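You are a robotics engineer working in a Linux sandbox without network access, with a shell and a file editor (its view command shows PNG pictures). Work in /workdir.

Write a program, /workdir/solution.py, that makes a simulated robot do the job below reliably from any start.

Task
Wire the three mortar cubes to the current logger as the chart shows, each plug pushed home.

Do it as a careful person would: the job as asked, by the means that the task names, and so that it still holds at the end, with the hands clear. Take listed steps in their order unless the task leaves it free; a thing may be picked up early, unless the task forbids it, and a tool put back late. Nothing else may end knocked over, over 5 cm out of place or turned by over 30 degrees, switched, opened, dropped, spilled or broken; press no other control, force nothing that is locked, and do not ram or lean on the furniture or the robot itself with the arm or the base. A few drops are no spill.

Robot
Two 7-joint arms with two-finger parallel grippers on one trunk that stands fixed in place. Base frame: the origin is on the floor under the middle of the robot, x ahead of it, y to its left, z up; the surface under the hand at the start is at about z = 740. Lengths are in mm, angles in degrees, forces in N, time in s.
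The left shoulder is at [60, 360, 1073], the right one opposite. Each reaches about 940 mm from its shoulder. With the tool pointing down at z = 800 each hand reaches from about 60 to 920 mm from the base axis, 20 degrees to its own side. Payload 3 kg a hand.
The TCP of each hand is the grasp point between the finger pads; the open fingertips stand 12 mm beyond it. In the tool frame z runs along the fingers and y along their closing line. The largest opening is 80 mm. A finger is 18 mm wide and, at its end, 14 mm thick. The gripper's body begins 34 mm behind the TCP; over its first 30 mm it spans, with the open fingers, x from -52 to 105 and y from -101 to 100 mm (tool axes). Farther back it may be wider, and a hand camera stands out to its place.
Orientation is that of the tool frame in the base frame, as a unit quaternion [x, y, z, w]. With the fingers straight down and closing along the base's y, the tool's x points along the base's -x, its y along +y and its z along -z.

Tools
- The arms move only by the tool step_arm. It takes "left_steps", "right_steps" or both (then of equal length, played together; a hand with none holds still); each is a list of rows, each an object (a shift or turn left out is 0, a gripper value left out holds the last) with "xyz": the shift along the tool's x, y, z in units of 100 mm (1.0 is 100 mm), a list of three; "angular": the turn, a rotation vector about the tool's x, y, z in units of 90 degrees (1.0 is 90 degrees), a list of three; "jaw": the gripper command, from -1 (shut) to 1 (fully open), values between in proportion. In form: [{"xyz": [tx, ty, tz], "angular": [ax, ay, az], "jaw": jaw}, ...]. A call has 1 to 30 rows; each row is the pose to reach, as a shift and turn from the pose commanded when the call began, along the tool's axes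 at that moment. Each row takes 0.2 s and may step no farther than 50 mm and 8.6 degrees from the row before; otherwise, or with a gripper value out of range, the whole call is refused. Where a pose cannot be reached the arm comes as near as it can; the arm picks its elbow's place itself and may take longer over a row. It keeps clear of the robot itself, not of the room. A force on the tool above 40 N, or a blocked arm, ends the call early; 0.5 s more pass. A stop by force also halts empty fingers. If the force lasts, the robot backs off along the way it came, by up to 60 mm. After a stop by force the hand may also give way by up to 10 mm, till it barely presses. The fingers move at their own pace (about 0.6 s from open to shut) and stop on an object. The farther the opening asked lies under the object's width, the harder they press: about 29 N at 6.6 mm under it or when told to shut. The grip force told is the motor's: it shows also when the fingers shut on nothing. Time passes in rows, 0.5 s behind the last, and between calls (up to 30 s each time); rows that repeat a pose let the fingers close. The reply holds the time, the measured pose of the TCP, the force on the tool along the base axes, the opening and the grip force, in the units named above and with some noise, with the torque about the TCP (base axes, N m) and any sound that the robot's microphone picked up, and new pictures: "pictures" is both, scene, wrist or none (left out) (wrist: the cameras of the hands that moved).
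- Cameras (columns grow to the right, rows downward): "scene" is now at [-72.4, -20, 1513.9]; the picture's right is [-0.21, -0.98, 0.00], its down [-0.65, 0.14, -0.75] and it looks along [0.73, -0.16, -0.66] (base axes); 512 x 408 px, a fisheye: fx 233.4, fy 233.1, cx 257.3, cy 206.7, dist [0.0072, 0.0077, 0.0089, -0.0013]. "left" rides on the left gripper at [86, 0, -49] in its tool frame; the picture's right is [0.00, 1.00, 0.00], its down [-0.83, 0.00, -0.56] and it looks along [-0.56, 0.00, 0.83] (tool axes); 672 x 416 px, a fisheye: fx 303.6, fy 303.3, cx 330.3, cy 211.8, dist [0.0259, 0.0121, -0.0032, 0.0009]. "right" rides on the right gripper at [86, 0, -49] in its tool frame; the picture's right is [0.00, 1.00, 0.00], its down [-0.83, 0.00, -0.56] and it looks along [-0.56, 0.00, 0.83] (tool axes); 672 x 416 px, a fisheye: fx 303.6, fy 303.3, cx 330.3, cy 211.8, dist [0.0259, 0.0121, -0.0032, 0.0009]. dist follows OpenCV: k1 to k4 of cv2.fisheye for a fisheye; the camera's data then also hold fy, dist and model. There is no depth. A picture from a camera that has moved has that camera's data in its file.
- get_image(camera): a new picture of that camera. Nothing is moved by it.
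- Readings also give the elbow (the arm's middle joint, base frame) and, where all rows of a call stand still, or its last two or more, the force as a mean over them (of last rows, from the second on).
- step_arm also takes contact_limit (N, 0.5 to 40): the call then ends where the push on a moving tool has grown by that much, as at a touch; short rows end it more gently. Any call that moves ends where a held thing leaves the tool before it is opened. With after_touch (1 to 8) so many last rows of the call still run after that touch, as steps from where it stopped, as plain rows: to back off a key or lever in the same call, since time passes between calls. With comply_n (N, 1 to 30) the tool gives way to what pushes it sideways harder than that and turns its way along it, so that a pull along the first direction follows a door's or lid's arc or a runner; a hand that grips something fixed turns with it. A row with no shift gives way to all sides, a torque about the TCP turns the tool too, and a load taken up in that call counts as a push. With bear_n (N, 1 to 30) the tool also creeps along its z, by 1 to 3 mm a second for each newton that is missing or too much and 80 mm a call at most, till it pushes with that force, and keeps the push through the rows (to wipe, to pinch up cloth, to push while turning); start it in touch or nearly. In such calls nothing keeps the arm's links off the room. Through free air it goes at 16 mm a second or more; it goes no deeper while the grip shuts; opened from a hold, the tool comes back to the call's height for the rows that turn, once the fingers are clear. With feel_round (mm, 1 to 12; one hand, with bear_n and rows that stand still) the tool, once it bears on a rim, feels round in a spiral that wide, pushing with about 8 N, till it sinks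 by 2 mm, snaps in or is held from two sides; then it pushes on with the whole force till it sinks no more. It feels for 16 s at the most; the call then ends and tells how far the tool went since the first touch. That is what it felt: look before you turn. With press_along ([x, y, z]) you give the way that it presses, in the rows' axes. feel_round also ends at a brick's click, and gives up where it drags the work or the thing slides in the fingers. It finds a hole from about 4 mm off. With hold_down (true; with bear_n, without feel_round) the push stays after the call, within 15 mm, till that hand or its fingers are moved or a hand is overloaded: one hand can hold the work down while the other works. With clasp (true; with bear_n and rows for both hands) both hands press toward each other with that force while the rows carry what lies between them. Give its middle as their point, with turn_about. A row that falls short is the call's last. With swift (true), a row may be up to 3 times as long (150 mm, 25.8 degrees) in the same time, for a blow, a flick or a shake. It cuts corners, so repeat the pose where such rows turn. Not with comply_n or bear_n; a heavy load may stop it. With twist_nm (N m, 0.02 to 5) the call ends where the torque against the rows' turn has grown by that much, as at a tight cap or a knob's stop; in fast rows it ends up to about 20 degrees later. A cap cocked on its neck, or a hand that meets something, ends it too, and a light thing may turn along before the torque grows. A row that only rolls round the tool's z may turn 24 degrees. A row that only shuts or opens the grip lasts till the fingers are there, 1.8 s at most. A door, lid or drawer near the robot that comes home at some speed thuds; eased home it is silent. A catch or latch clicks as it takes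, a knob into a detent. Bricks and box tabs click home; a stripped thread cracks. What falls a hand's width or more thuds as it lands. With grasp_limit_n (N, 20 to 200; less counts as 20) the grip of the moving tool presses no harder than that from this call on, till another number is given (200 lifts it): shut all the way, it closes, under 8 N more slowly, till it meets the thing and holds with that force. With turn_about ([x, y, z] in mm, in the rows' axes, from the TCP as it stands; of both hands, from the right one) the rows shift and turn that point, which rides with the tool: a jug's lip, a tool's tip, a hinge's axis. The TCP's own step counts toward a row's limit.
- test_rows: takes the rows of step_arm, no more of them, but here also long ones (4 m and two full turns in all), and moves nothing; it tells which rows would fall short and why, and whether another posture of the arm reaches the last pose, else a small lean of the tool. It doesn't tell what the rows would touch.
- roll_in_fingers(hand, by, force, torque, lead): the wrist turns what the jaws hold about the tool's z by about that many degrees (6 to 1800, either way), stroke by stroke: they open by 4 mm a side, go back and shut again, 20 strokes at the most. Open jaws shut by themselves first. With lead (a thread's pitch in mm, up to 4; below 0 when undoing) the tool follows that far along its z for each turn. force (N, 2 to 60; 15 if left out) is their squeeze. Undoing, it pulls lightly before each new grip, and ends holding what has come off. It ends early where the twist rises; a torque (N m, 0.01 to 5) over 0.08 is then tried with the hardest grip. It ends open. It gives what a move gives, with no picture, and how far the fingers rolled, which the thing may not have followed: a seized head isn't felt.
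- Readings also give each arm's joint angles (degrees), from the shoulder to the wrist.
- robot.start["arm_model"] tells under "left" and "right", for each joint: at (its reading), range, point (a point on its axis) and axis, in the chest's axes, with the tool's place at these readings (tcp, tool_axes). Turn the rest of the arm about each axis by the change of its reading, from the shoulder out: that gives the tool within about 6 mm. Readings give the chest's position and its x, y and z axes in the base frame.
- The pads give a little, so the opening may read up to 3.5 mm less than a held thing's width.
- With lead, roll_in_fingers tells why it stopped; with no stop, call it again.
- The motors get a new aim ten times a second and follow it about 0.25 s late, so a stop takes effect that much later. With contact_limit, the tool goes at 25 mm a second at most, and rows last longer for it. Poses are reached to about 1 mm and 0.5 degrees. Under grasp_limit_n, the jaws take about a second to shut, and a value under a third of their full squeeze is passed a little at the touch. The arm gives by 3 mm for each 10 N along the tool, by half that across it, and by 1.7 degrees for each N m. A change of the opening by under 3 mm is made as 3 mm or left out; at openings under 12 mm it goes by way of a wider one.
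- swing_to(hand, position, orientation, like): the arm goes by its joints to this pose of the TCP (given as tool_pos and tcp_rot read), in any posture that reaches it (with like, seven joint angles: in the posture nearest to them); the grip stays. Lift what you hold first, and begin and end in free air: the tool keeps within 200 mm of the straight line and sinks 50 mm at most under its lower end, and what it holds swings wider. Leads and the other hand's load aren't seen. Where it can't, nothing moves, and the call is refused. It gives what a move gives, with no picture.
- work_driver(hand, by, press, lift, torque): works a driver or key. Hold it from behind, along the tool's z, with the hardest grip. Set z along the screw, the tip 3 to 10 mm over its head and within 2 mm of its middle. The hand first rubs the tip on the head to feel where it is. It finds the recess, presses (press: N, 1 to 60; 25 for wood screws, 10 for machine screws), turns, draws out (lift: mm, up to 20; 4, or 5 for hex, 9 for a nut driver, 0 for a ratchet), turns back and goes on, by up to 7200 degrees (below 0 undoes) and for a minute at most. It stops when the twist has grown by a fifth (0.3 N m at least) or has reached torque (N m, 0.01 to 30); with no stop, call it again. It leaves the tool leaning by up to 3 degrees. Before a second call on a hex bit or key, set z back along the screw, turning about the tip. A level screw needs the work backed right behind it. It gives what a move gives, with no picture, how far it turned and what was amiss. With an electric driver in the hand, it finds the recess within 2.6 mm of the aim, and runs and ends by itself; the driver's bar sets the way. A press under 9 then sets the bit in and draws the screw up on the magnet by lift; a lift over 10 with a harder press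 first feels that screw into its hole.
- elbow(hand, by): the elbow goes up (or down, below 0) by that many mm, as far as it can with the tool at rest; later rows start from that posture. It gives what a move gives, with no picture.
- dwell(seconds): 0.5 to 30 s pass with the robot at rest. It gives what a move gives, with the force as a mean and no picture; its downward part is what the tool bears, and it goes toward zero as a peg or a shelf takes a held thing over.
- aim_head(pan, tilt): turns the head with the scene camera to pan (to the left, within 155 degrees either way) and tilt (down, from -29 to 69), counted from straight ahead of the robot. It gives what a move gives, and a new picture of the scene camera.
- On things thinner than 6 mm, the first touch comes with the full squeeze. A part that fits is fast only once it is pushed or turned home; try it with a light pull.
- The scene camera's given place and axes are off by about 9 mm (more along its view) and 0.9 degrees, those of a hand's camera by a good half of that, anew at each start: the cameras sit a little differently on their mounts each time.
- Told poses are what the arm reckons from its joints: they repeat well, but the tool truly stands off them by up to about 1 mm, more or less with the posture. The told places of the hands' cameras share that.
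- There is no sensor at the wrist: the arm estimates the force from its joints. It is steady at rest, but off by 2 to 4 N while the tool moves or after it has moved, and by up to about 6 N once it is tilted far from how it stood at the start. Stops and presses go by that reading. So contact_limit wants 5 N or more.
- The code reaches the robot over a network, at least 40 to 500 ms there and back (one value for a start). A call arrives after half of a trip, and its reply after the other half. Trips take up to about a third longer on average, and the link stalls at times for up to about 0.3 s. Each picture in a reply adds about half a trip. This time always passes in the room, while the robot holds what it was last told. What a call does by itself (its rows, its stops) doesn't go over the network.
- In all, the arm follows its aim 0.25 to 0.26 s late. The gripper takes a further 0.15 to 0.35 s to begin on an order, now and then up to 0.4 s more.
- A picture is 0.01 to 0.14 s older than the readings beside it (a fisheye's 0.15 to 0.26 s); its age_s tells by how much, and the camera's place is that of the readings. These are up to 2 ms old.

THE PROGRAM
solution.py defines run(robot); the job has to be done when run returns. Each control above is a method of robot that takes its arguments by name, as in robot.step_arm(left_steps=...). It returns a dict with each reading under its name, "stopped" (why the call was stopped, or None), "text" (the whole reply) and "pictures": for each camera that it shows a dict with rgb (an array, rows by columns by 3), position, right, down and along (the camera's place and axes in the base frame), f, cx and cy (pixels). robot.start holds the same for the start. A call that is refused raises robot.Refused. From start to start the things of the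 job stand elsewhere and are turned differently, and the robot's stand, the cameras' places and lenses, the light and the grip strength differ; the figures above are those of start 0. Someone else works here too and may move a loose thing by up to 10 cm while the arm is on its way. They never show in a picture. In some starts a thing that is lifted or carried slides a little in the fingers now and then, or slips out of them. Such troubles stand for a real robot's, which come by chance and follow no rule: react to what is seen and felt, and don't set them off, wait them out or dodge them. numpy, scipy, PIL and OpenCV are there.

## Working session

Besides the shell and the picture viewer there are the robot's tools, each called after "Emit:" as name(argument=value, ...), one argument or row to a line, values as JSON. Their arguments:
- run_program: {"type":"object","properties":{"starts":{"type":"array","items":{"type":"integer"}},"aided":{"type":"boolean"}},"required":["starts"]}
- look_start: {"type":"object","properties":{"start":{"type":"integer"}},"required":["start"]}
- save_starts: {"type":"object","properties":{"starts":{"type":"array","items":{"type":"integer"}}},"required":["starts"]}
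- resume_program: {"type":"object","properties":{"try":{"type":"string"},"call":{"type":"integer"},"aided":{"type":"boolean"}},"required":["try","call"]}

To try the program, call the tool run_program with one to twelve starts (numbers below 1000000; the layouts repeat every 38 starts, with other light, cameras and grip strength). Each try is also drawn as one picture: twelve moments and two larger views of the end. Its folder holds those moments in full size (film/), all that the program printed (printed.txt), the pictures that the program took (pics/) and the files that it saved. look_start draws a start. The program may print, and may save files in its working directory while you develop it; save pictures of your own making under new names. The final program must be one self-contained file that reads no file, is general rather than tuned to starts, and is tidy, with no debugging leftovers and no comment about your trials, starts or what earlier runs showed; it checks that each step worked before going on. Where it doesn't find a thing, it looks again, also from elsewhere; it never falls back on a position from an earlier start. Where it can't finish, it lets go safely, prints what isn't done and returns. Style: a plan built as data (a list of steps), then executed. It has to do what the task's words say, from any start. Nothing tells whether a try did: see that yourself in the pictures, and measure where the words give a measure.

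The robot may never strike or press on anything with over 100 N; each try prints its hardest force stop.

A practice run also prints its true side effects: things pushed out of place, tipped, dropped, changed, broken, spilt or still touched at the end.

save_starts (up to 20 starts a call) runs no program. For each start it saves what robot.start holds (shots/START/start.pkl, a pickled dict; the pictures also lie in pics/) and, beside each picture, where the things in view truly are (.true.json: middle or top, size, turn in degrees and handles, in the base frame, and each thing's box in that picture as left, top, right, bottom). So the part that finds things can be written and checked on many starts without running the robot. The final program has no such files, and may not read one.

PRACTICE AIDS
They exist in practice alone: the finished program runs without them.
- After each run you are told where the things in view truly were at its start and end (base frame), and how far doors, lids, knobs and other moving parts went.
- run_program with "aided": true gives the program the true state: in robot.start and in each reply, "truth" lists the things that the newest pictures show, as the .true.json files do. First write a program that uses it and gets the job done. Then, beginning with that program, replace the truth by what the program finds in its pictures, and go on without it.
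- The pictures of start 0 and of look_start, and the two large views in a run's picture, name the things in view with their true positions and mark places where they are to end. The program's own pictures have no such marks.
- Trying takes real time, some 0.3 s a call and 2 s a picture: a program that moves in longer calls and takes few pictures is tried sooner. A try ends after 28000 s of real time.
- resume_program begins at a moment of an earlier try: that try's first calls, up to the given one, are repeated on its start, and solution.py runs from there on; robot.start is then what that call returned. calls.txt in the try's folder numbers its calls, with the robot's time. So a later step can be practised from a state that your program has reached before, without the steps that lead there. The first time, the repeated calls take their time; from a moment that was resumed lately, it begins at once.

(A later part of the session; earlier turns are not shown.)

Emit:
run_program(
  starts=[0,2,4,7,11,12,13,14,15,19],
)

```text
start 0: the program ran to its end; ended at 1731 s after 729 calls; force stops 2, the hardest at 40 N; side effects: none; picture: runs/016_start0/film.png
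truly, at the start (base frame, mm): red lead middle [423.0, 198.0, 742.0]; red plug middle [421.0, 4.0, 746.0], turned 6.0 degrees; red plug middle [461.0, 8.0, 746.0], turned 6.0 degrees; black lead middle [524.0, 205.0, 742.0]; black plug middle [515.0, 12.0, 746.0], turned 3.0 degrees; black plug middle [555.0, 14.0, 746.0], turned 3.0 degrees; red lead middle [624.0, 194.0, 742.0]; red plug middle [610.0, 11.0, 746.0], turned -14.0 degrees; red plug middle [648.0, 1.0, 746.0], turned -14.0 degrees; black lead middle [537.0, -249.0, 742.0]; black plug middle [520.0, -56.0, 746.0], turned -1.0 degrees; black plug middle [560.0, -56.0, 746.0], turned 0.0 degrees; red lead middle [512.0, -339.0, 743.0]; red plug middle [509.0, -145.0, 746.0], turned -5.0 degrees; red plug middle [549.0, -149.0, 746.0], turned -5.0 degrees; black lead middle [598.0, -373.0, 742.0]
truly, at the end (base frame, mm): red lead middle [544.0, 118.0, 763.0]; red plug middle [705.0, -67.0, 780.0], turned -93.0 degrees; red plug middle [705.0, 301.0, 800.0], turned 91.0 degrees; black lead middle [573.0, 79.0, 759.0]; black plug middle [705.0, -111.0, 780.0], turned -167.0 degrees; black plug middle [705.0, 257.0, 800.0], turned 90.0 degrees; red lead middle [585.0, 11.0, 774.0]; red plug middle [705.0, -161.0, 780.0], turned 92.0 degrees; red plug middle [705.0, 169.0, 800.0], turned -94.0 degrees; black lead middle [601.0, -50.0, 760.0]; black plug middle [705.0, 125.0, 800.0], turned -90.0 degrees; black plug middle [705.0, -205.0, 780.0], turned -86.0 degrees; red lead middle [547.0, -121.0, 758.0]; red plug middle [705.0, -264.0, 800.0], turned -76.0 degrees; red plug middle [705.0, 27.0, 780.0], turned 90.0 degrees; black lead middle [563.0, -128.0, 769.0]
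all six leads are plugged home

start 2: the program ran to its end; ended at 1755 s after 713 calls; force stops 0; side effects: lg plug4b is still touched; lg black lead2 is still touched; picture: runs/016_start2/film.png
truly, at the start (base frame, mm): red lead middle [544.0, 253.0, 743.0]; red plug middle [476.0, 71.0, 746.0], turned -14.0 degrees; red plug middle [516.0, 63.0, 746.0], turned -9.0 degrees; black lead middle [574.0, 169.0, 743.0]; black plug middle [516.0, -23.0, 746.0], turned -7.0 degrees; black plug middle [558.0, -14.0, 746.0], turned -4.0 degrees; red lead middle [623.0, 171.0, 743.0]; red plug middle [647.0, -21.0, 746.0], turned 10.0 degrees; red plug middle [686.0, -12.0, 746.0], turned 15.0 degrees; black lead middle [390.0, -249.0, 652.0]; black plug middle [481.0, -148.0, 746.0], turned 138.0 degrees; black plug middle [504.0, -177.0, 746.0], turned 132.0 degrees; red lead middle [581.0, -375.0, 742.0]; red plug middle [557.0, -183.0, 746.0], turned 1.0 degrees; red plug middle [597.0, -182.0, 746.0], turned 1.0 degrees; black lead middle [668.0, -332.0, 742.0]
truly, at the end (base frame, mm): red lead middle [623.0, 100.0, 767.0]; red plug middle [755.0, -68.0, 780.0], turned -92.0 degrees; red plug middle [755.0, 294.0, 800.0], turned 90.0 degrees; black lead middle [602.0, 74.0, 757.0]; black plug middle [754.0, -112.0, 780.0], turned -91.0 degrees; black plug middle [755.0, 250.0, 800.0], turned 130.0 degrees; red lead middle [637.0, 35.0, 766.0]; red plug middle [755.0, -162.0, 780.0], turned -91.0 degrees; red plug middle [755.0, 158.0, 800.0], turned 89.0 degrees; black lead middle [581.0, -174.0, 755.0]; black plug middle [755.0, -18.0, 780.0], turned 64.0 degrees; black plug middle [743.0, -322.0, 800.0], turned 96.0 degrees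; red lead middle [551.0, -48.0, 749.0]; red plug middle [755.0, 26.0, 780.0], turned 85.0 degrees; red plug middle [641.0, -252.0, 747.0], turned 171.0 degrees; black lead middle [589.0, -52.0, 756.0]
ERROR RuntimeError('time cap')

start 4: the program did not end by itself; ended at 866 s after 384 calls; force stops 1, the hardest at 46 N; side effects: lg plug5b is still touched; picture: runs/016_start4/film.png
truly, at the start (base frame, mm): red lead middle [398.0, 285.0, 669.0]; red plug middle [492.0, 171.0, 746.0], turned 37.0 degrees; red plug middle [518.0, 199.0, 746.0], turned 51.0 degrees; black lead middle [590.0, 346.0, 744.0]; black plug middle [572.0, 161.0, 746.0], turned 10.0 degrees; black plug middle [609.0, 151.0, 746.0], turned 8.0 degrees; red lead middle [631.0, 307.0, 743.0]; red plug middle [690.0, 124.0, 746.0], turned 24.0 degrees; red plug middle [728.0, 139.0, 746.0], turned 25.0 degrees; black lead middle [383.0, -40.0, 630.0]; black plug middle [463.0, 45.0, 748.0], turned 119.0 degrees; black plug middle [484.0, 21.0, 746.0], turned 138.0 degrees; red lead middle [691.0, -122.0, 744.0]; red plug middle [593.0, 34.0, 746.0], turned 23.0 degrees; red plug middle [629.0, 50.0, 746.0], turned 25.0 degrees; black lead middle [644.0, -224.0, 742.0]
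truly, at the end (base frame, mm): red lead middle [669.0, 126.0, 769.0]; red plug middle [754.0, 41.0, 780.0], turned 87.0 degrees; black lead middle [573.0, 239.0, 744.0]; black plug middle [534.0, 49.0, 746.0], turned -12.0 degrees; black plug middle [558.0, 50.0, 746.0], turned 3.0 degrees; red lead middle [658.0, 151.0, 746.0]; red plug middle [753.0, -53.0, 780.0], turned 91.0 degrees; red plug middle [732.0, 123.0, 746.0], turned -22.0 degrees; black lead middle [582.0, 57.0, 759.0]; black plug middle [752.0, 223.0, 800.0], turned 96.0 degrees; black plug middle [753.0, -97.0, 780.0], turned -70.0 degrees; red lead middle [609.0, -109.0, 770.0]; red plug middle [550.0, 31.0, 746.0], turned -66.0 degrees; red plug middle [485.0, 6.0, 873.0], turned 132.0 degrees; black lead middle [593.0, -87.0, 754.0]; black plug middle [754.0, 91.0, 780.0], turned -88.0 degrees

start 7: the program ran to its end; ended at 1516 s after 595 calls; force stops 0; side effects: none; picture: runs/016_start7/film.png
truly, at the start (base frame, mm): red lead middle [502.0, 194.0, 742.0]; red plug middle [525.0, 2.0, 746.0], turned 14.0 degrees; red plug middle [564.0, 11.0, 746.0], turned 13.0 degrees; black lead middle [677.0, 182.0, 742.0]; black plug middle [606.0, 2.0, 746.0], turned -15.0 degrees; black plug middle [644.0, -9.0, 746.0], turned -15.0 degrees; red lead middle [730.0, 153.0, 743.0]; red plug middle [719.0, -30.0, 746.0], turned -14.0 degrees; red plug middle [757.0, -40.0, 746.0], turned -13.0 degrees; black lead middle [437.0, -222.0, 638.0]; black plug middle [519.0, -127.0, 746.0], turned 139.0 degrees; black plug middle [541.0, -157.0, 746.0], turned 141.0 degrees; red lead middle [639.0, -412.0, 742.0]; red plug middle [597.0, -223.0, 746.0], turned 7.0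 degrees; red plug middle [636.0, -218.0, 746.0], turned 7.0 degrees; black lead middle [723.0, -324.0, 742.0]
truly, at the end (base frame, mm): red lead middle [499.0, 190.0, 742.0]; red plug middle [510.0, -1.0, 746.0], turned -176.0 degrees; red plug middle [563.0, 4.0, 746.0], turned 14.0 degrees; black lead middle [661.0, 43.0, 763.0]; black plug middle [802.0, 253.0, 800.0], turned -92.0 degrees; black plug middle [804.0, -105.0, 780.0], turned 90.0 degrees; red lead middle [648.0, -33.0, 758.0]; red plug middle [804.0, -155.0, 780.0], turned -90.0 degrees; red plug middle [805.0, 154.0, 800.0], turned -96.0 degrees; black lead middle [680.0, -164.0, 764.0]; black plug middle [804.0, -11.0, 780.0], turned -89.0 degrees; black plug middle [805.0, -327.0, 800.0], turned 89.0 degrees; red lead middle [644.0, -398.0, 751.0]; red plug middle [615.0, -214.0, 746.0], turned -14.0 degrees; red plug middle [805.0, -283.0, 800.0], turned -87.0 degrees; black lead middle [645.0, -49.0, 761.0]
ERROR ValueError('zero-size array to reduction operation maximum which has no identity')

start 11: the program ran to its end; ended at 1606 s after 778 calls; force stops 3, the hardest at 45 N; side effects: none; picture: runs/016_start11/film.png
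truly, at the start (base frame, mm): red lead middle [472.0, 317.0, 742.0]; red plug middle [423.0, 131.0, 746.0], turned -9.0 degrees; red plug middle [462.0, 124.0, 746.0], turned -9.0 degrees; black lead middle [558.0, 223.0, 742.0]; black plug middle [487.0, 43.0, 746.0], turned -15.0 degrees; black plug middle [525.0, 32.0, 746.0], turned -15.0 degrees; red lead middle [624.0, 278.0, 743.0]; red plug middle [582.0, 111.0, 746.0], turned -33.0 degrees; red plug middle [615.0, 89.0, 746.0], turned -32.0 degrees; black lead middle [483.0, -215.0, 742.0]; black plug middle [416.0, -32.0, 746.0], turned 16.0 degrees; black plug middle [456.0, -25.0, 746.0], turned 14.0 degrees; red lead middle [543.0, -254.0, 743.0]; red plug middle [499.0, -67.0, 746.0], turned 8.0 degrees; red plug middle [539.0, -59.0, 746.0], turned 7.0 degrees; black lead middle [621.0, -281.0, 742.0]
truly, at the end (base frame, mm): red lead middle [539.0, 201.0, 758.0]; red plug middle [705.0, 40.0, 780.0], turned 97.0 degrees; red plug middle [693.0, 387.0, 800.0], turned -85.0 degrees; black lead middle [545.0, 182.0, 757.0]; black plug middle [705.0, -4.0, 780.0], turned 95.0 degrees; black plug middle [702.0, 344.0, 800.0], turned -165.0 degrees; red lead middle [582.0, 111.0, 748.0]; red plug middle [705.0, -54.0, 780.0], turned -94.0 degrees; red plug middle [586.0, 71.0, 746.0], turned -74.0 degrees; black lead middle [540.0, 30.0, 758.0]; black plug middle [702.0, 222.0, 800.0], turned -85.0 degrees; black plug middle [705.0, -98.0, 780.0], turned -83.0 degrees; red lead middle [535.0, -39.0, 758.0]; red plug middle [705.0, 134.0, 780.0], turned 85.0 degrees; red plug middle [705.0, -182.0, 800.0], turned 86.0 degrees; black lead middle [542.0, -55.0, 756.0]
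not done: plug a red lead into cube B (the plug was not found)

start 12: the program ran to its end; ended at 1750 s after 785 calls; force stops 0; side effects: none; picture: runs/016_start12/film.png
truly, at the start (base frame, mm): red lead middle [521.0, 273.0, 742.0]; red plug middle [468.0, 87.0, 746.0], turned -10.0 degrees; red plug middle [508.0, 80.0, 746.0], turned -10.0 degrees; black lead middle [638.0, 364.0, 743.0]; black plug middle [669.0, 179.0, 746.0], turned 7.0 degrees; black plug middle [570.0, 190.0, 746.0], turned -33.0 degrees; red lead middle [693.0, 276.0, 742.0]; red plug middle [614.0, 105.0, 746.0], turned -23.0 degrees; red plug middle [649.0, 85.0, 746.0], turned -14.0 degrees; black lead middle [406.0, -246.0, 682.0]; black plug middle [491.0, -115.0, 746.0], turned 149.0 degrees; black plug middle [523.0, -138.0, 746.0], turned 136.0 degrees; red lead middle [599.0, -182.0, 742.0]; red plug middle [546.0, 4.0, 746.0], turned 10.0 degrees; red plug middle [585.0, 11.0, 746.0], turned 10.0 degrees; black lead middle [694.0, -199.0, 742.0]
truly, at the end (base frame, mm): red lead middle [585.0, 103.0, 757.0]; red plug middle [752.0, -57.0, 780.0], turned -93.0 degrees; red plug middle [755.0, 262.0, 800.0], turned 101.0 degrees; black lead middle [627.0, 179.0, 759.0]; black plug middle [754.0, 357.0, 800.0], turned -93.0 degrees; black plug middle [753.0, -7.0, 780.0], turned 90.0 degrees; red lead middle [629.0, 217.0, 753.0]; red plug middle [753.0, 37.0, 780.0], turned 94.0 degrees; red plug middle [755.0, 401.0, 800.0], turned 90.0 degrees; black lead middle [607.0, -77.0, 761.0]; black plug middle [754.0, 87.0, 780.0], turned -96.0 degrees; black plug middle [755.0, -237.0, 800.0], turned 90.0 degrees; red lead middle [631.0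, -68.0, 762.0]; red plug middle [753.0, 131.0, 780.0], turned -91.0 degrees; red plug middle [755.0, -193.0, 800.0], turned -90.0 degrees; black lead middle [583.0, 65.0, 755.0]
ERROR RuntimeError('time cap')

start 13: the program did not end by itself; ended at 613 s after 244 calls; force stops 0; side effects: none; picture: runs/016_start13/film.png
truly, at the start (base frame, mm): red lead middle [573.0, 313.0, 743.0]; red plug middle [481.0, 134.0, 746.0], turned -20.0 degrees; red plug middle [524.0, 136.0, 746.0], turned -43.0 degrees; black lead middle [587.0, 277.0, 745.0]; black plug middle [551.0, 81.0, 746.0], turned -9.0 degrees; black plug middle [587.0, 93.0, 746.0], turned -9.0 degrees; red lead middle [634.0, 309.0, 743.0]; red plug middle [651.0, 120.0, 746.0], turned 6.0 degrees; red plug middle [690.0, 122.0, 746.0], turned 13.0 degrees; black lead middle [508.0, -346.0, 742.0]; black plug middle [485.0, -154.0, 746.0], turned 1.0 degrees; black plug middle [525.0, -154.0, 746.0], turned 1.0 degrees; red lead middle [640.0, -240.0, 742.0]; red plug middle [558.0, -65.0, 746.0], turned 19.0 degrees; red plug middle [595.0, -51.0, 746.0], turned 19.0 degrees; black lead middle [698.0, -164.0, 742.0]
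truly, at the end (base frame, mm): red lead middle [640.0, 231.0, 744.0]; red plug middle [475.0, 135.0, 746.0], turned -44.0 degrees; red plug middle [500.0, 111.0, 746.0], turned -38.0 degrees; black lead middle [630.0, 194.0, 745.0]; black plug middle [511.0, 51.0, 746.0], turned -18.0 degrees; black plug middle [569.0, 6.0, 746.0], turned -14.0 degrees; red lead middle [662.0, 129.0, 766.0]; red plug middle [754.0, -53.0, 780.0], turned -92.0 degrees; red plug middle [755.0, 264.0, 800.0], turned 90.0 degrees; black lead middle [507.0, -330.0, 742.0]; black plug middle [515.0, -129.0, 746.0], turned 173.0 degrees; black plug middle [526.0, -149.0, 746.0], turned -175.0 degrees; red lead middle [593.0, -68.0, 756.0]; red plug middle [755.0, 135.0, 780.0], turned -86.0 degrees; red plug middle [752.0, -206.0, 800.0], turned -92.0 degrees; black lead middle [660.0, 37.0, 758.0]

start 14: the program ran to its end; ended at 1751 s after 728 calls; force stops 0; side effects: none; picture: runs/016_start14/film.png
truly, at the start (base frame, mm): red lead middle [443.0, 202.0, 657.0]; red plug middle [532.0, 93.0, 746.0], turned -1.0 degrees; red plug middle [556.0, 124.0, 746.0], turned 39.0 degrees; black lead middle [597.0, 230.0, 742.0]; black plug middle [611.0, 37.0, 746.0], turned 10.0 degrees; black plug middle [650.0, 44.0, 746.0], turned 10.0 degrees; red lead middle [711.0, 312.0, 742.0]; red plug middle [686.0, 125.0, 746.0], turned -10.0 degrees; red plug middle [725.0, 117.0, 746.0], turned -10.0 degrees; black lead middle [441.0, -183.0, 657.0]; black plug middle [535.0, -83.0, 746.0], turned 136.0 degrees; black plug middle [560.0, -111.0, 746.0], turned 128.0 degrees; red lead middle [577.0, -299.0, 743.0]; red plug middle [612.0, -109.0, 746.0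], turned -22.0 degrees; red plug middle [650.0, -120.0, 746.0], turned -21.0 degrees; black lead middle [633.0, -154.0, 743.0]
truly, at the end (base frame, mm): red lead middle [668.0, 97.0, 776.0]; red plug middle [804.0, -53.0, 780.0], turned -95.0 degrees; red plug middle [788.0, 231.0, 800.0], turned 130.0 degrees; black lead middle [612.0, 277.0, 752.0]; black plug middle [805.0, 362.0, 800.0], turned -105.0 degrees; black plug middle [667.0, 59.0, 746.0], turned 7.0 degrees; red lead middle [647.0, 209.0, 759.0]; red plug middle [805.0, 41.0, 780.0], turned 90.0 degrees; red plug middle [805.0, 406.0, 800.0], turned 92.0 degrees; black lead middle [638.0, -59.0, 760.0]; black plug middle [805.0, 91.0, 780.0], turned 89.0 degrees; black plug middle [805.0, -224.0, 800.0], turned 90.0 degrees; red lead middle [636.0, -43.0, 758.0]; red plug middle [805.0, 135.0, 780.0], turned -85.0 degrees; red plug middle [805.0, -180.0, 800.0], turned -86.0 degrees; black lead middle [658.0, 61.0, 758.0]
ERROR RuntimeError('time cap')

start 15: the program did not end by itself; ended at 1131 s after 447 calls; force stops 1, the hardest at 40 N; side effects: none; picture: runs/016_start15/film.png
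truly, at the start (base frame, mm): red lead middle [511.0, 369.0, 742.0]; red plug middle [493.0, 176.0, 746.0], turned 1.0 degrees; red plug middle [533.0, 177.0, 746.0], turned 1.0 degrees; black lead middle [637.0, 343.0, 742.0]; black plug middle [612.0, 152.0, 746.0], turned -1.0 degrees; black plug middle [652.0, 151.0, 746.0], turned -1.0 degrees; red lead middle [645.0, 249.0, 742.0]; red plug middle [641.0, 54.0, 746.0], turned 20.0 degrees; red plug middle [679.0, 66.0, 746.0], turned 20.0 degrees; black lead middle [442.0, -165.0, 740.0]; black plug middle [480.0, 25.0, 746.0], turned -16.0 degrees; black plug middle [518.0, 13.0, 746.0], turned -17.0 degrees; red lead middle [628.0, -296.0, 742.0]; red plug middle [562.0, -114.0, 746.0], turned 14.0 degrees; red plug middle [601.0, -104.0, 746.0], turned 14.0 degrees; black lead middle [715.0, -213.0, 742.0]
truly, at the end (base frame, mm): red lead middle [586.0, 225.0, 757.0]; red plug middle [734.0, 41.0, 780.0], turned -91.0 degrees; red plug middle [755.0, 404.0, 800.0], turned 131.0 degrees; black lead middle [609.0, 181.0, 758.0]; black plug middle [739.0, -3.0, 780.0], turned -84.0 degrees; black plug middle [755.0, 360.0, 800.0], turned 90.0 degrees; red lead middle [588.0, 119.0, 755.0]; red plug middle [746.0, -52.0, 780.0], turned 105.0 degrees; red plug middle [755.0, 268.0, 800.0], turned 92.0 degrees; black lead middle [646.0, 88.0, 775.0]; black plug middle [755.0, 224.0, 800.0], turned 90.0 degrees; black plug middle [752.0, -96.0, 780.0], turned -83.0 degrees; red lead middle [572.0, -48.0, 755.0]; red plug middle [721.0, 134.0, 780.0], turned -78.0 degrees; red plug middle [755.0, -194.0, 800.0], turned -85.0 degrees; black lead middle [558.0, -66.0, 747.0]

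start 19: the program did not end by itself; ended at 1200 s after 510 calls; force stops 3, the hardest at 40 N; side effects: none; picture: runs/016_start19/film.png
truly, at the start (base frame, mm): red lead middle [364.0, 234.0, 701.0]; red plug middle [445.0, 79.0, 746.0], turned 30.0 degrees; red plug middle [477.0, 100.0, 746.0], turned 16.0 degrees; black lead middle [548.0, 217.0, 742.0]; black plug middle [498.0, 31.0, 746.0], turned -9.0 degrees; black plug middle [537.0, 24.0, 746.0], turned -9.0 degrees; red lead middle [664.0, 165.0, 768.0]; red plug middle [591.0, 13.0, 746.0], turned -32.0 degrees; red plug middle [625.0, -8.0, 746.0], turned -46.0 degrees; black lead middle [559.0, -355.0, 743.0]; black plug middle [447.0, -198.0, 746.0], turned -57.0 degrees; black plug middle [482.0, -176.0, 746.0], turned 112.0 degrees; red lead middle [492.0, -375.0, 743.0]; red plug middle [525.0, -186.0, 746.0], turned -111.0 degrees; red plug middle [566.0, -197.0, 746.0], turned -19.0 degrees; black lead middle [637.0, -310.0, 743.0]
truly, at the end (base frame, mm): red lead middle [561.0, 203.0, 756.0]; red plug middle [705.0, -3.0, 780.0], turned -91.0 degrees; red plug middle [702.0, 347.0, 800.0], turned 86.0 degrees; black lead middle [552.0, 128.0, 764.0]; black plug middle [705.0, -47.0, 780.0], turned -88.0 degrees; black plug middle [695.0, 304.0, 800.0], turned -99.0 degrees; red lead middle [561.0, 88.0, 765.0]; red plug middle [705.0, -97.0, 780.0], turned 90.0 degrees; red plug middle [705.0, 217.0, 800.0], turned 90.0 degrees; black lead middle [568.0, -153.0, 759.0]; black plug middle [705.0, -351.0, 800.0], turned 89.0 degrees; black plug middle [705.0, 47.0, 780.0], turned -27.0 degrees; red lead middle [559.0, -117.0, 758.0]; red plug middle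 [705.0, 91.0, 780.0], turned -89.0 degrees; red plug middle [705.0, -307.0, 800.0], turned 88.0 degrees; black lead middle [618.0, 121.0, 768.0]
```

```bash
cd /workdir; free -m | head -2; df -h /workdir | tail -1; for s in 4 13 15 19; do echo "== $s"; ls -la runs/016_start$s | awk '{print $5,$9}' | tr '\n' ' '; echo; tail -c 300 runs/016_start$s/printed.txt; tail -2 runs/016_start$s/notes.txt | cut -c1-150; tail -2 runs/016_start$s/calls.txt | cut -c1-200; done; ls -la runs/016_start0/log.pkl; grep -A12 Traceback runs/016_start7/notes.txt | tail -8; tail -12 runs/016_start7/notes.txt | cut -c1-150
```

```text
               total        used        free      shared  buff/cache   available
Mem:            3984         324        3705          13         156        3659
/dev/vda        252G  6.7G   75G   9% /
== 4
  4096 . 4096 .. 7908 calls.txt 4096 film 1460061 film.png 8970 notes.txt 12288 pics 0 printed.txt 91721 solution.py 
 touch 0.7 rise 3.8 opening 32.0 width 9.9
 lay down (([494.5,  -3. , 745.5]), -40) 1.42
383 852.6 s step_arm
384 865.6 s step_arm
== 13
  4096 . 4096 .. 4970 calls.txt 4096 film 1446373 film.png 6043 notes.txt 4096 pics 0 printed.txt 91721 solution.py 
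 shove width 2.0 went [ 2.4 -1.1 -0.8] of 35 snap False backed True call 239
  latch [ 9.1  0.5 -0.4] [-0.1 -2.8 -1.4] [-29.   -0.1   1.2] snap True None
243 610.6 s step_arm
244 612.3 s step_arm
== 15
  4096 . 4096 .. 9284 calls.txt 4096 film 1511013 film.png 11618 notes.txt 12288 pics 0 printed.txt 91721 solution.py 
  check cube A 0 [(0.8, ([-0.7,  0.2]))] ring True glare 0.24 call 444
  check cube A 1 [(0.75, ([-1.1, -0.7]))] ring True glare 0.22 call 444
446 1129.3 s swing_to
447 1130.7 s step_arm
== 19
  4096 . 4096 .. 10653 calls.txt 4096 film 1501922 film.png 13579 notes.txt 12288 pics 0 printed.txt 91721 solution.py 
  check the logger 1 [(0.84, ([-0.5, -0.8]))] ring True glare 0.19 call 506
  check the logger 5 [(0.89, ([-0.5,  0.2]))] ring True glare 0.24 call 506
509 1198.7 s swing_to
510 1199.9 s step_arm
-rw-r--r-- 1 agent agent 144428423 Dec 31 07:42 runs/016_start0/log.pkl
    step.action()
    ~~~~~~~~~~~^^
  File "solution.py", line 1596, in plug_in
    return self.insert(end, thing, index, tilt, tip)
           ~~~~~~~~~~~^^^^^^^^^^^^^^^^^^^^^^^^^^^^^^
  File "solution.py", line 1509, in insert
    note(" glare", round(thing.glare(rig.view(hand, reply), index), 2), "slid", round(slid, 1), "home", end["home"])
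                         ~~~~~~~~~~~^^^^^^^^^^^^^^^^^^^^^^^^^^^^^^
    return self.insert(end, thing, index, tilt, tip)
           ~~~~~~~~~~~^^^^^^^^^^^^^^^^^^^^^^^^^^^^^^
  File "solution.py", line 1509, in insert
    note(" glare", round(thing.glare(rig.view(hand, reply), index), 2), "slid", round(slid, 1), "home", end["home"])
                         ~~~~~~~~~~~^^^^^^^^^^^^^^^^^^^^^^^^^^^^^^
  File "solution.py", line 555, in glare
    return float(shade[top + 4:top + 26].max()) if shade[top] < 0.6 else 1.0
                 ~~~~~~~~~~~~~~~~~~~~~~~~~~~^^
    return umr_maximum(a, axis, None, out, keepdims, initial, where)
ValueError: zero-size  to reduction operation maximum which has no identity
```

```bash
cd /workdir; cat > dev/sum.py <<'E'
# one line for each attempt at a plug: python3 sum.py RUN...
import sys,re
for run in sys.argv[1:]:
    print('==',run); line=''
    for l in open(f'/workdir/runs/{run}/notes.txt'):
        w=l.split()
        if not w: continue
        if w[0]=='plug':
            m=re.match(r'plug (\w+) (\d+) \[\s*(\S+)\s+(\S+)\s*\] (\S+) seen (\w+) -> (.*) (\d) t (\S+) call (\d+)',l)
            if line: print(line)
            line=f"{float(m[9]):.0f}s c{m[10]} {m[1][0]}{m[2]}>{'L' if 'log' in m[7] else m[7][-1]}{m[8]} ({float(m[3]):.0f},{float(m[4]):.0f},{m[5]}){'' if m[6]=='True' else ' UNSEEN'}"
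        elif w[0]=='choice': line+=f" {w[1]}/{w[2][0]} {w[6]}"
        elif w[0]=='touch' and not 9<float(w[-1])<11.7: line+=f" touch{w[1]} w{w[-1]}"
        elif w[0]=='lay': line+=' lay'
        elif w[0]=='tug': line+='.'
        elif w[0]=='feel': line+=' F'+re.search(r'\[\s*(-?\d+)',l)[1]+('!' if 'snap' in l else '')
        elif w[0]=='shove': line+=' S'+re.search(r'\[\s*(-?\d+)',l)[1]+('!' if 'snap True' in l else '')+('' if 'backed True' in l else 'u')
        elif w[0]=='latch': line+=' L'+('!' if 'snap True' in l else '')
        elif w[0]=='refound': line+=' r'
        elif w[0]=='SETBACK': line+=' <'+' '.join(w[1:-2])[:38]+'>'
    print(line)
E
python3 dev/sum.py 016_start0 016_start2 016_start7 016_start11
```

```text
== 016_start0
36s c16 r2>L4 (613,19,-105) rake/l 0.04
62s c29 r2>L4 (560,16,-104) cable/l 0.37 lay.
109s c48 r2>L4 (453,-54,-114) plug/l 0.0. F17! S14 r
183s c77 r3>B0 (653,6,-102) rake/l 0.06
212s c90 r3>B0 (556,6,-128) cable/l 0.06 lay.
260s c109 r3>B0 (464,-93,-152) plug/l 0.0.. F22 S8! r
338s c139 b10>L1 (588,-188,86) plug/r 0.31 F21!
390s c159 b11>C1 (636,-187,82) rake/r 0.04
418s c172 b11>C1 (556,-178,98) rake/l 0.04
449s c188 b11>C1 (536,-177,100) plug/r 3.48 F15 S34 r S1 L! r
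539s c227 b8>L5 (552,-71,71) cable/r 1.15 lay
590s c245 b8>L5 (518,-122,20) move/l 1.82 lay
642s c268 b8>L5 (569,-173,12) plug/r 0.0 F11 S9!
698s c294 b9>B1 (535,-66,78) plug/r 0.44... <a cable was caught>
741s c315 b9>B1 (530,-60,81) plug/r 0.58... <a cable was caught>
795s c336 b9>B1 (524,-61,84) move/l 0.42 lay.... <a cable was caught>
849s c361 b9>B1 (514,-62,84) plug/r 0.42.... <a cable was caught>
893s c383 b9>B1 (507,-60,90) move/l 0.24 lay. r
950s c408 b9>B1 (560,-66,94) plug/r 0.04 F9 S47 r <a plug has come out of its socket>
1035s c439 b9>B1 (667,174,33) <a plug was not where it had been seen>
1048s c445 b7>A1 (544,22,-96) plug/l 0.96. F49 S13 L! r
1129s c474 b6>L3 (515,18,-82) plug/l 0.0. F13 S6!
1192s c501 r5>C0 (488,-108,81) plug/r 0.72 F16 S6 L! r
1262s c530 r4>L0 (442,-153,-172) plug/r 0.68 F12 S48 r S2 L! r
1381s c579 r0>A0 (472,7,-76) plug/l 0.0 F12 S4 L L! r
1455s c608 r1>L2 (413,10,-88) plug/l 0.62.. F11 S4 L! r r r r r
1557s c651 b9>B1 (663,140,70) rake/l 0.28
1585s c664 b9>B1 (598,146,84) cable/r 0.18 lay
1634s c685 b9>B1 (596,181,16) plug/l 0.0. F14 S0 L! r r r r
== 016_start2
36s c16 b8>C1 (499,-182,38) plug/r 0.0 F56 S15 L! r
117s c46 b9>L1 (465,-137,36) plug/l 0.0. F15 S10 L! r
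201s c81 r4>L4 (647,-12,-78) plug/r 0.0 F11 S23 r S1 L! r
291s c118 r5>B0 (693,-12,-128) rake/l 0.2
327s c134 r5>B0 (623,-21,-152) move/l 0.08 lay.
372s c154 r5>B0 (636,-106,-144) plug/l 0.0. F20 S49 r <a plug has come out of its socket> r
464s c190 r5>B0 (723,144,-108) <a plug lies where it cannot be taken> r
480s c197 r5>B0 (723,144,-108) <a plug lies where it cannot be taken> r
496s c204 r5>B0 (723,144,-108) <a plug lies where it cannot be taken> r
511s c211 r5>B0 (723,144,-108) <a plug lies where it cannot be taken>
521s c216 b10>B1 (643,-158,110) rake/r 0.07.
549s c230 b10>B1 (593,-157,107) plug/r 0.03 touch0.5 w14.1 <a plug could not be taken>
586s c245 b10>B1 (595,-157,110) plug/r 0.39 touch4.6 w13.7 <a plug could not be taken>
623s c260 b10>B1 (596,-157,112) move/l 0.14 lay
672s c282 b10>B1 (640,-139,112) plug/r 0.03. F13 S1 L!
743s c310 b11>L5 (700,-125,108) rake/r 0.09.
773s c324 b11>L5 (624,-126,144) plug/r 0.6 F13 S5!
843s c351 r3>C0 (599,-190,103) plug/r 0.49..... <a cable was caught>
897s c375 r3>C0 (587,-192,107) cable/r 0.0 lay
954s c393 r3>C0 (498,-296,162) plug/r 0.0 F6...... <a cable was caught> r
1062s c435 r3>C0 (689,-273,0) <a plug was not where it had been seen>
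1072s c440 r3>C0 (683,-292,-2) <a plug was not where it had been seen>
1086s c446 r3>C0 (683,-292,-1) <a plug was not where it had been seen>
1103s c455 r3>C0 (685,-302,2) <a plug was not where it had been seen>
1137s c470 r3>C0 (685,-302,2) UNSEEN <the plug was not found>
1144s c473 r2>L0 (557,-195,107) plug/r 0.0 F14 S1 L!
1213s c500 b7>A1 (544,-11,-100) cable/l 0.37 lay
1257s c518 b7>A1 (577,-66,-100) plug/l 0.37 F54 S21! r
1338s c546 b6>L3 (517,-14,-98) move/r 0.13 lay
1394s c569 b6>L3 (556,-45,-70) plug/r 0.0 F8 S15!
1456s c595 r1>A0 (459,16,-154) plug/l 0.57 F11 S8 L! r
1532s c624 r0>L2 (476,77,-88) plug/l 0.38. F10 S8! r r r r
1630s c664 r5>B0 (738,139,-98) cable/l 0.68 lay
1677s c682 r5>B0 (577,222,-91) plug/l 0.0 F12 S7! r
== 016_start7
39s c16 b10>C1 (534,-162,34) plug/r 0.0 F19 S42! r
118s c46 b11>L1 (504,-117,50) plug/l 0.01 F20! S22 r
200s c74 r4>L4 (721,-22,-104) rake/l 0.2
240s c90 r4>L4 (636,-22,-103) move/r 0.25 touch0.2 w13.4 <a plug could not be taken>
274s c105 r4>L4 (632,-22,-98) move/r 0.51 lay
322s c124 r4>L4 (576,-55,-80) plug/r 0.0 F17 S14! r
396s c151 r5>B0 (761,-36,-114) rake/r 0.56
428s c164 r5>B0 (702,-25,-152) move/r 0.38 lay.... <a cable was caught>
476s c186 r5>B0 (702,-26,-152) move/r 0.07 lay... <a cable was caught>
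522s c207 r5>B0 (700,-27,-150) rake/l 0.6
560s c223 r5>B0 (696,-50,-120) plug/l 0.52... <a cable was caught>
622s c248 r5>B0 (696,-52,-122) rake/r 0.04
651s c261 r5>B0 (672,-47,-134) plug/l 0.0 F18 S27 r S2 L! r
757s c302 b9>B1 (708,-156,104) rake/r 0.04
788s c315 b9>B1 (641,-152,100) move/r 1.2 lay
837s c335 b9>B1 (585,-171,122) plug/l 0.0 F10 F10 S44 r <a plug has come out of its socket>
956s c376 b9>B1 (776,112,-36) rake/l 0.7
987s c389 b9>B1 (680,147,2) plug/l 0.0 F15 S3 L!
1052s c416 b8>L5 (763,-125,107) rake/r 0.11...
1087s c432 b8>L5 (670,-128,148) plug/r 0.52.. F12 S4 L!
1162s c462 b7>A1 (578,13,-100) cable/l 0.55 lay
1207s c480 b7>A1 (651,-59,-73) plug/l 0.0 F22 S4 L! r
1291s c511 b6>L3 (584,1,-112) cable/l 0.0 lay
1346s c532 b6>L3 (644,-44,-144) plug/r 0.0. F19!
1407s c554 r1>C0 (637,-226,98) cable/r 0.25 lay
1453s c572 r1>C0 (560,-223,100) plug/r 0.0. F16 S6 L!
== 016_start11
32s c14 b6>L1 (599,-108,110) rake/l 0.06
62s c30 b6>L1 (581,-106,106) plug/r 0.0 F12 S3 L!
126s c57 b7>C1 (647,-89,94) rake/l 0.54
158s c73 b7>C1 (599,-94,122) rake/l 0.04
189s c89 b7>C1 (569,-90,111) plug/r 0.08 F14 S50 r S1 L! r
273s c126 r2>L4 (588,118,-124) rake/l 0.17
297s c139 r2>L4 (559,114,-118) rake/l 0.04
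320s c152 r2>L4 (545,114,-116) plug/l 0.62 F9 S4 L!
385s c179 r3>B0 (625,92,-150) rake/l 0.36
412s c192 r3>B0 (605,72,-147) rake/l 0.11
436s c205 r3>B0 (591,73,-150) <a plug was not where it had been seen> <stopped in row 4 (right hand): the for>
479s c227 r3>B0 (591,73,-150) UNSEEN <the plug was not found>
507s c239 r3>B0 (591,73,-150) UNSEEN <the plug was not found>
533s c251 r3>B0 (591,73,-150) UNSEEN <the plug was not found>
560s c263 r3>B0 (591,73,-150) UNSEEN <the plug was not found>
567s c266 r1>C0 (542,-68,94) plug/r 0.0 F16 S4 L! r <cube B stands in the way> <cube B stands in the way> <cube B stands in the way> <cube B stands in the way> <cube B stands in the way> <cube B stands in the way> <cube B stands in the way> <cube B stands in the way>
633s c294 b8>A1 (523,44,-98) plug/l 0.59 F15 S31! r
701s c322 b9>L3 (491,52,-106) plug/l 0.0 F12 S6!
760s c348 r4>A0 (457,139,-92) move/l 0.65 lay... <a cable was caught>
806s c369 r4>A0 (454,139,-92) plug/l 0.52. F16!
860s c390 r5>L2 (420,140,-100) plug/l 0.0. F12 S4 L!
933s c418 b10>L5 (459,-31,106) cable/r 0.0 lay
974s c436 b10>L5 (448,40,102) plug/r 0.0 F13 S2 L!
1038s c463 b11>B1 (439,-43,72) cable/r 0.25 lay
1083s c484 b11>B1 (449,38,69) plug/l 0.0 F19 S20! r r r r r
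1182s c529 r3>B0 (591,73,-150) UNSEEN <the plug was not found>
1201s c541 r3>B0 (591,73,-150) UNSEEN <the plug was not found>
1222s c553 r3>B0 (591,73,-150) UNSEEN <the plug was not found>
1239s c565 r3>B0 (591,73,-150) UNSEEN <the plug was not found>
1259s c577 r3>B0 (591,73,-150) UNSEEN <the plug was not found>
1278s c589 r3>B0 (591,73,-150) UNSEEN <the plug was not found>
1297s c601 r3>B0 (591,73,-150) UNSEEN <the plug was not found>
1316s c613 r3>B0 (591,73,-150) UNSEEN <the plug was not found>
1321s c616 r0>L0 (501,-77,98) move/r 0.47 lay
1362s c635 r0>L0 (549,-70,100) plug/r 0.32 F7 S6 L! r r r r <stopped in row 4 (right hand): the for>
1478s c688 r3>B0 (591,73,-150) UNSEEN <the plug was not found>
1496s c700 r3>B0 (591,73,-150) UNSEEN <the plug was not found>
1517s c712 r3>B0 (591,73,-150) UNSEEN <the plug was not found>
1536s c724 r3>B0 (591,73,-150) UNSEEN <the plug was not found>
1556s c736 r3>B0 (591,73,-150) UNSEEN <the plug was not found>
1575s c748 r3>B0 (591,73,-150) UNSEEN <the plug was not found>
1596s c760 r3>B0 (591,73,-150) UNSEEN <the plug was not found>
```

```bash
cd /workdir; for s in 0 2 7 12; do echo "== $s"; grep -v "tug\|label" runs/016_start$s/notes.txt | grep -B9 "come out" | grep -v "refound\|glare\|hover\|choice" | cut -c1-150; done; echo; echo wiggles; cat runs/016_start*/notes.txt | grep -A1 "^ feel" | grep -A0 wiggle | grep -v "^--" | sed 's/\[/ /g;s/\]/ /g' | awk '{printf "%s/%s ", $4,$7}'
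```

```text
== 0
 backing out
 lined up {1} [-0.2  1.3  0. ] -4.0 w 10.5 F [-0.6 -2.7  0.8] side False
 feel 4 [ 9.3 -3.3 -3.2] [-0.1  0.3  0.3] None [7.0, -4.2, -2.6] [-0.7 -2.2  1.1] 10.1 : the force on the t call 421
  wiggle [ 0.   0.8 -1.3] [-0.6 -4.2  5.6]
 shove width 0.0 went [47.1  0.5  1.2] of 80 snap False backed True call 428
SETBACK a plug has come out of its socket call 435
== 2
 touch 0.3 rise 0.0 opening 22.0 width 10.4
 lined up {0, 1} [1.  0.2 0. ] 3.3 w 10.4 F [ 0.3 -0.1 -0.6] side True
 feel 4 [20.9  1.7 -0.9] [ 0.5 -2.7  0.8] None [20.1, 2.5, 1.1] [-0.5  0.5  0.5] 10.4  it sank and bears a call 173
  wiggle [-0.4  0.1 -1.9] [ 1.2 -0.8  3.2]
 shove width 0.0 went [49.5 -1.6  4.2] of 55 snap False backed True call 180
SETBACK a plug has come out of its socket call 184
== 7
  wiggle [-2.3  0.4 -5.2] [ 0.5 -2.1 -2. ]
 lined up {1} [-4.2 -7.5  0. ] -8.0 w 10.2 F [-0.1 -1.9 -1.9] side False
 feel 4 [10.9 -2.1  2.9] [ 0.2 -1.  -0.2] None [6.3, -2.3, 4.4] [-1.8 -0.9 -0.9] 10.2  it sank and bears a call 361
  wiggle [-0.2  0.  -0.4] [ 2.  -2.4  3.8]
 shove width 0.0 went [44.8 -0.1 -1.2] of 105 snap False backed True call 368
SETBACK a plug has come out of its socket call 372
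== 12
  wiggle [-1.9  0.  -4.9] [-0.3 -0.4  0.4]
 lined up {0, 2, 3, 5} [ 1.8 -2.6 -0. ] -8.1 w 10.6 F [ 0.6 -0.7  0.4] side False
 feel 4 [22.3 -4.4 -1.8] [ 0.3 -1.  -1.1] None [18.9, -7.0, -1.5] [-2.1  0.6  1.9] 10.3 : it sank and bears  call 169
  wiggle [-0.1  0.1 -0.4] [ 1.5 -0.7  6.5]
 shove width 0.9 went [31.4 -3.2 -0.6] of 75 snap False backed True call 175
SETBACK a plug has come out of its socket call 182

wiggles
-0.4/6.3 -0.6/6.1 -0.4/6.5 -1.3/5.6 -0.6/4.9 -0.3/3.9 -0.3/6.6 -1.6/5. -0.4/5.4 -0.6/3.4 -0.3/5.1 -0.4/6.3 -0.7/8. -0.2/7. -0.3/5.1 -0.7/5.9 -0.4/4.5 -0.5/6.6 -0.4/5.7 -0.6/5.7 -1./3.5 -0.3/6.8 -0.4/5.9 -0.5/5.1 -4.9/0.4 -0.4/6.5 -0.5/5.1 -0.4/5.4 -0.5/5.1 -0.4/5.8 -0.3/7.6 -0.4/5.6 -0.7/5.1 -0.5/5.5 -0.6/5.8 -0.4/5.1 -0.7/3.7 -1.1/4.4 -0.6/5.2 -0.8/5. -0.4/5.7 -0.5/3.5 -0.5/4.7 -1.1/4.7 -0.8/3.1 -0.3/4.8 -0.4/3.8 -0.5/3.8 -0.3/3.7 -0.5/5.3 -0.4/3.2 -0.3/4.9 -0.3/5.6 -0.4/4.8 -1.6/6.2 -0.5/5.6 -0.9/3.7 -0.4/6.2 -0.4/5.7 -0.8/5.4 -1.1/4.4 -0.4/6.1 -0.2/5.9 -0.4/3.6 -0.2/6.9 -0.3/7.4 -0.4/6.5 -0.3/4.2 -0.4/8.2 -1.9/3.2 -0.4/5.9 -0.3/8. -2.4/-3.4 -0.4/5.3 -0.5/4.3 -0.3/7.5 -1.2/4.6 -0.4/4.5 -0.4/4.5 -0.5/7.2 -0.4/5.9 -0.2/4.5 0./8.6 -0.3/7.2 -0.4/5.4 -0.6/5.8 -0.3/6.8 -0.3/6.8 -0.2/4.8 -5.2/-2. -0.4/3.8 -0.9/1.9 -0.6/4.7 -0.4/3.4 -0.4/6. 
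```

```bash
cd /workdir; ls; wc -l src/*.py dev/dbg.py; cat build.sh; cat dev/dbg.py; free -m
```

```text
__pycache__
build.sh
dev
old
pics
runs
shots
solution.py
src
start0
  120 src/a_head.py
  177 src/b_rig.py
  258 src/c_sockets.py
  235 src/d_plugs.py
   83 src/e_chart.py
  120 src/f_grips.py
  604 src/g_job.py
   84 src/h_plan.py
   29 dev/dbg.py
 1710 total
#!/bin/sh
cd /workdir && cat src/*.py dev/dbg.py > solution.py && python3 -m py_compile solution.py

import pickle, time
_call = Rig.call
LOG = []
AUDIT = []
def _logged(self, name, **kw):
    r = _call(self, name, **kw)
    LOG.append((name, kw, r))
    if r.get('t', 0) > CAP: raise RuntimeError('time cap')
    return r
Rig.call = _logged
def save_log(job=None):
    pickle.dump(LOG, open('log.pkl', 'wb'))
    if job: pickle.dump((job.rig.mount, AUDIT), open('audit.pkl', 'wb'))
np.set_printoptions(precision=1, suppress=True, linewidth=170)
NOTES = open('notes.txt', 'w')
def note(*a):
    print(*[str(x).replace('np.float64','').replace('array','') for x in a], file=NOTES, flush=True)
SCANS = []
def audit_call():
    SCANS.append(len(LOG))
def audit(job):
    AUDIT.append(dict(call=SCANS[-1], things=[dict(vars(t), plugged=list(t.plugged)) for t in job.things],
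        ends=[dict(colour=e['colour'], place=e['place'].copy(), yaw=e['yaw'], seen=e['seen'], score=e['score'], socket=e['socket'] and (job.things.index(e['socket'][0]), e['socket'][1])) for e in job.ends]))
CAP = 1750
def final_looks(job):
    job.table_views()
    audit(job)
    note("end t", job.rig.state["t"])
               total        used        free      shared  buff/cache   available
Mem:            3984         335        3693          13         159        3648
Swap:              0           0           0
```

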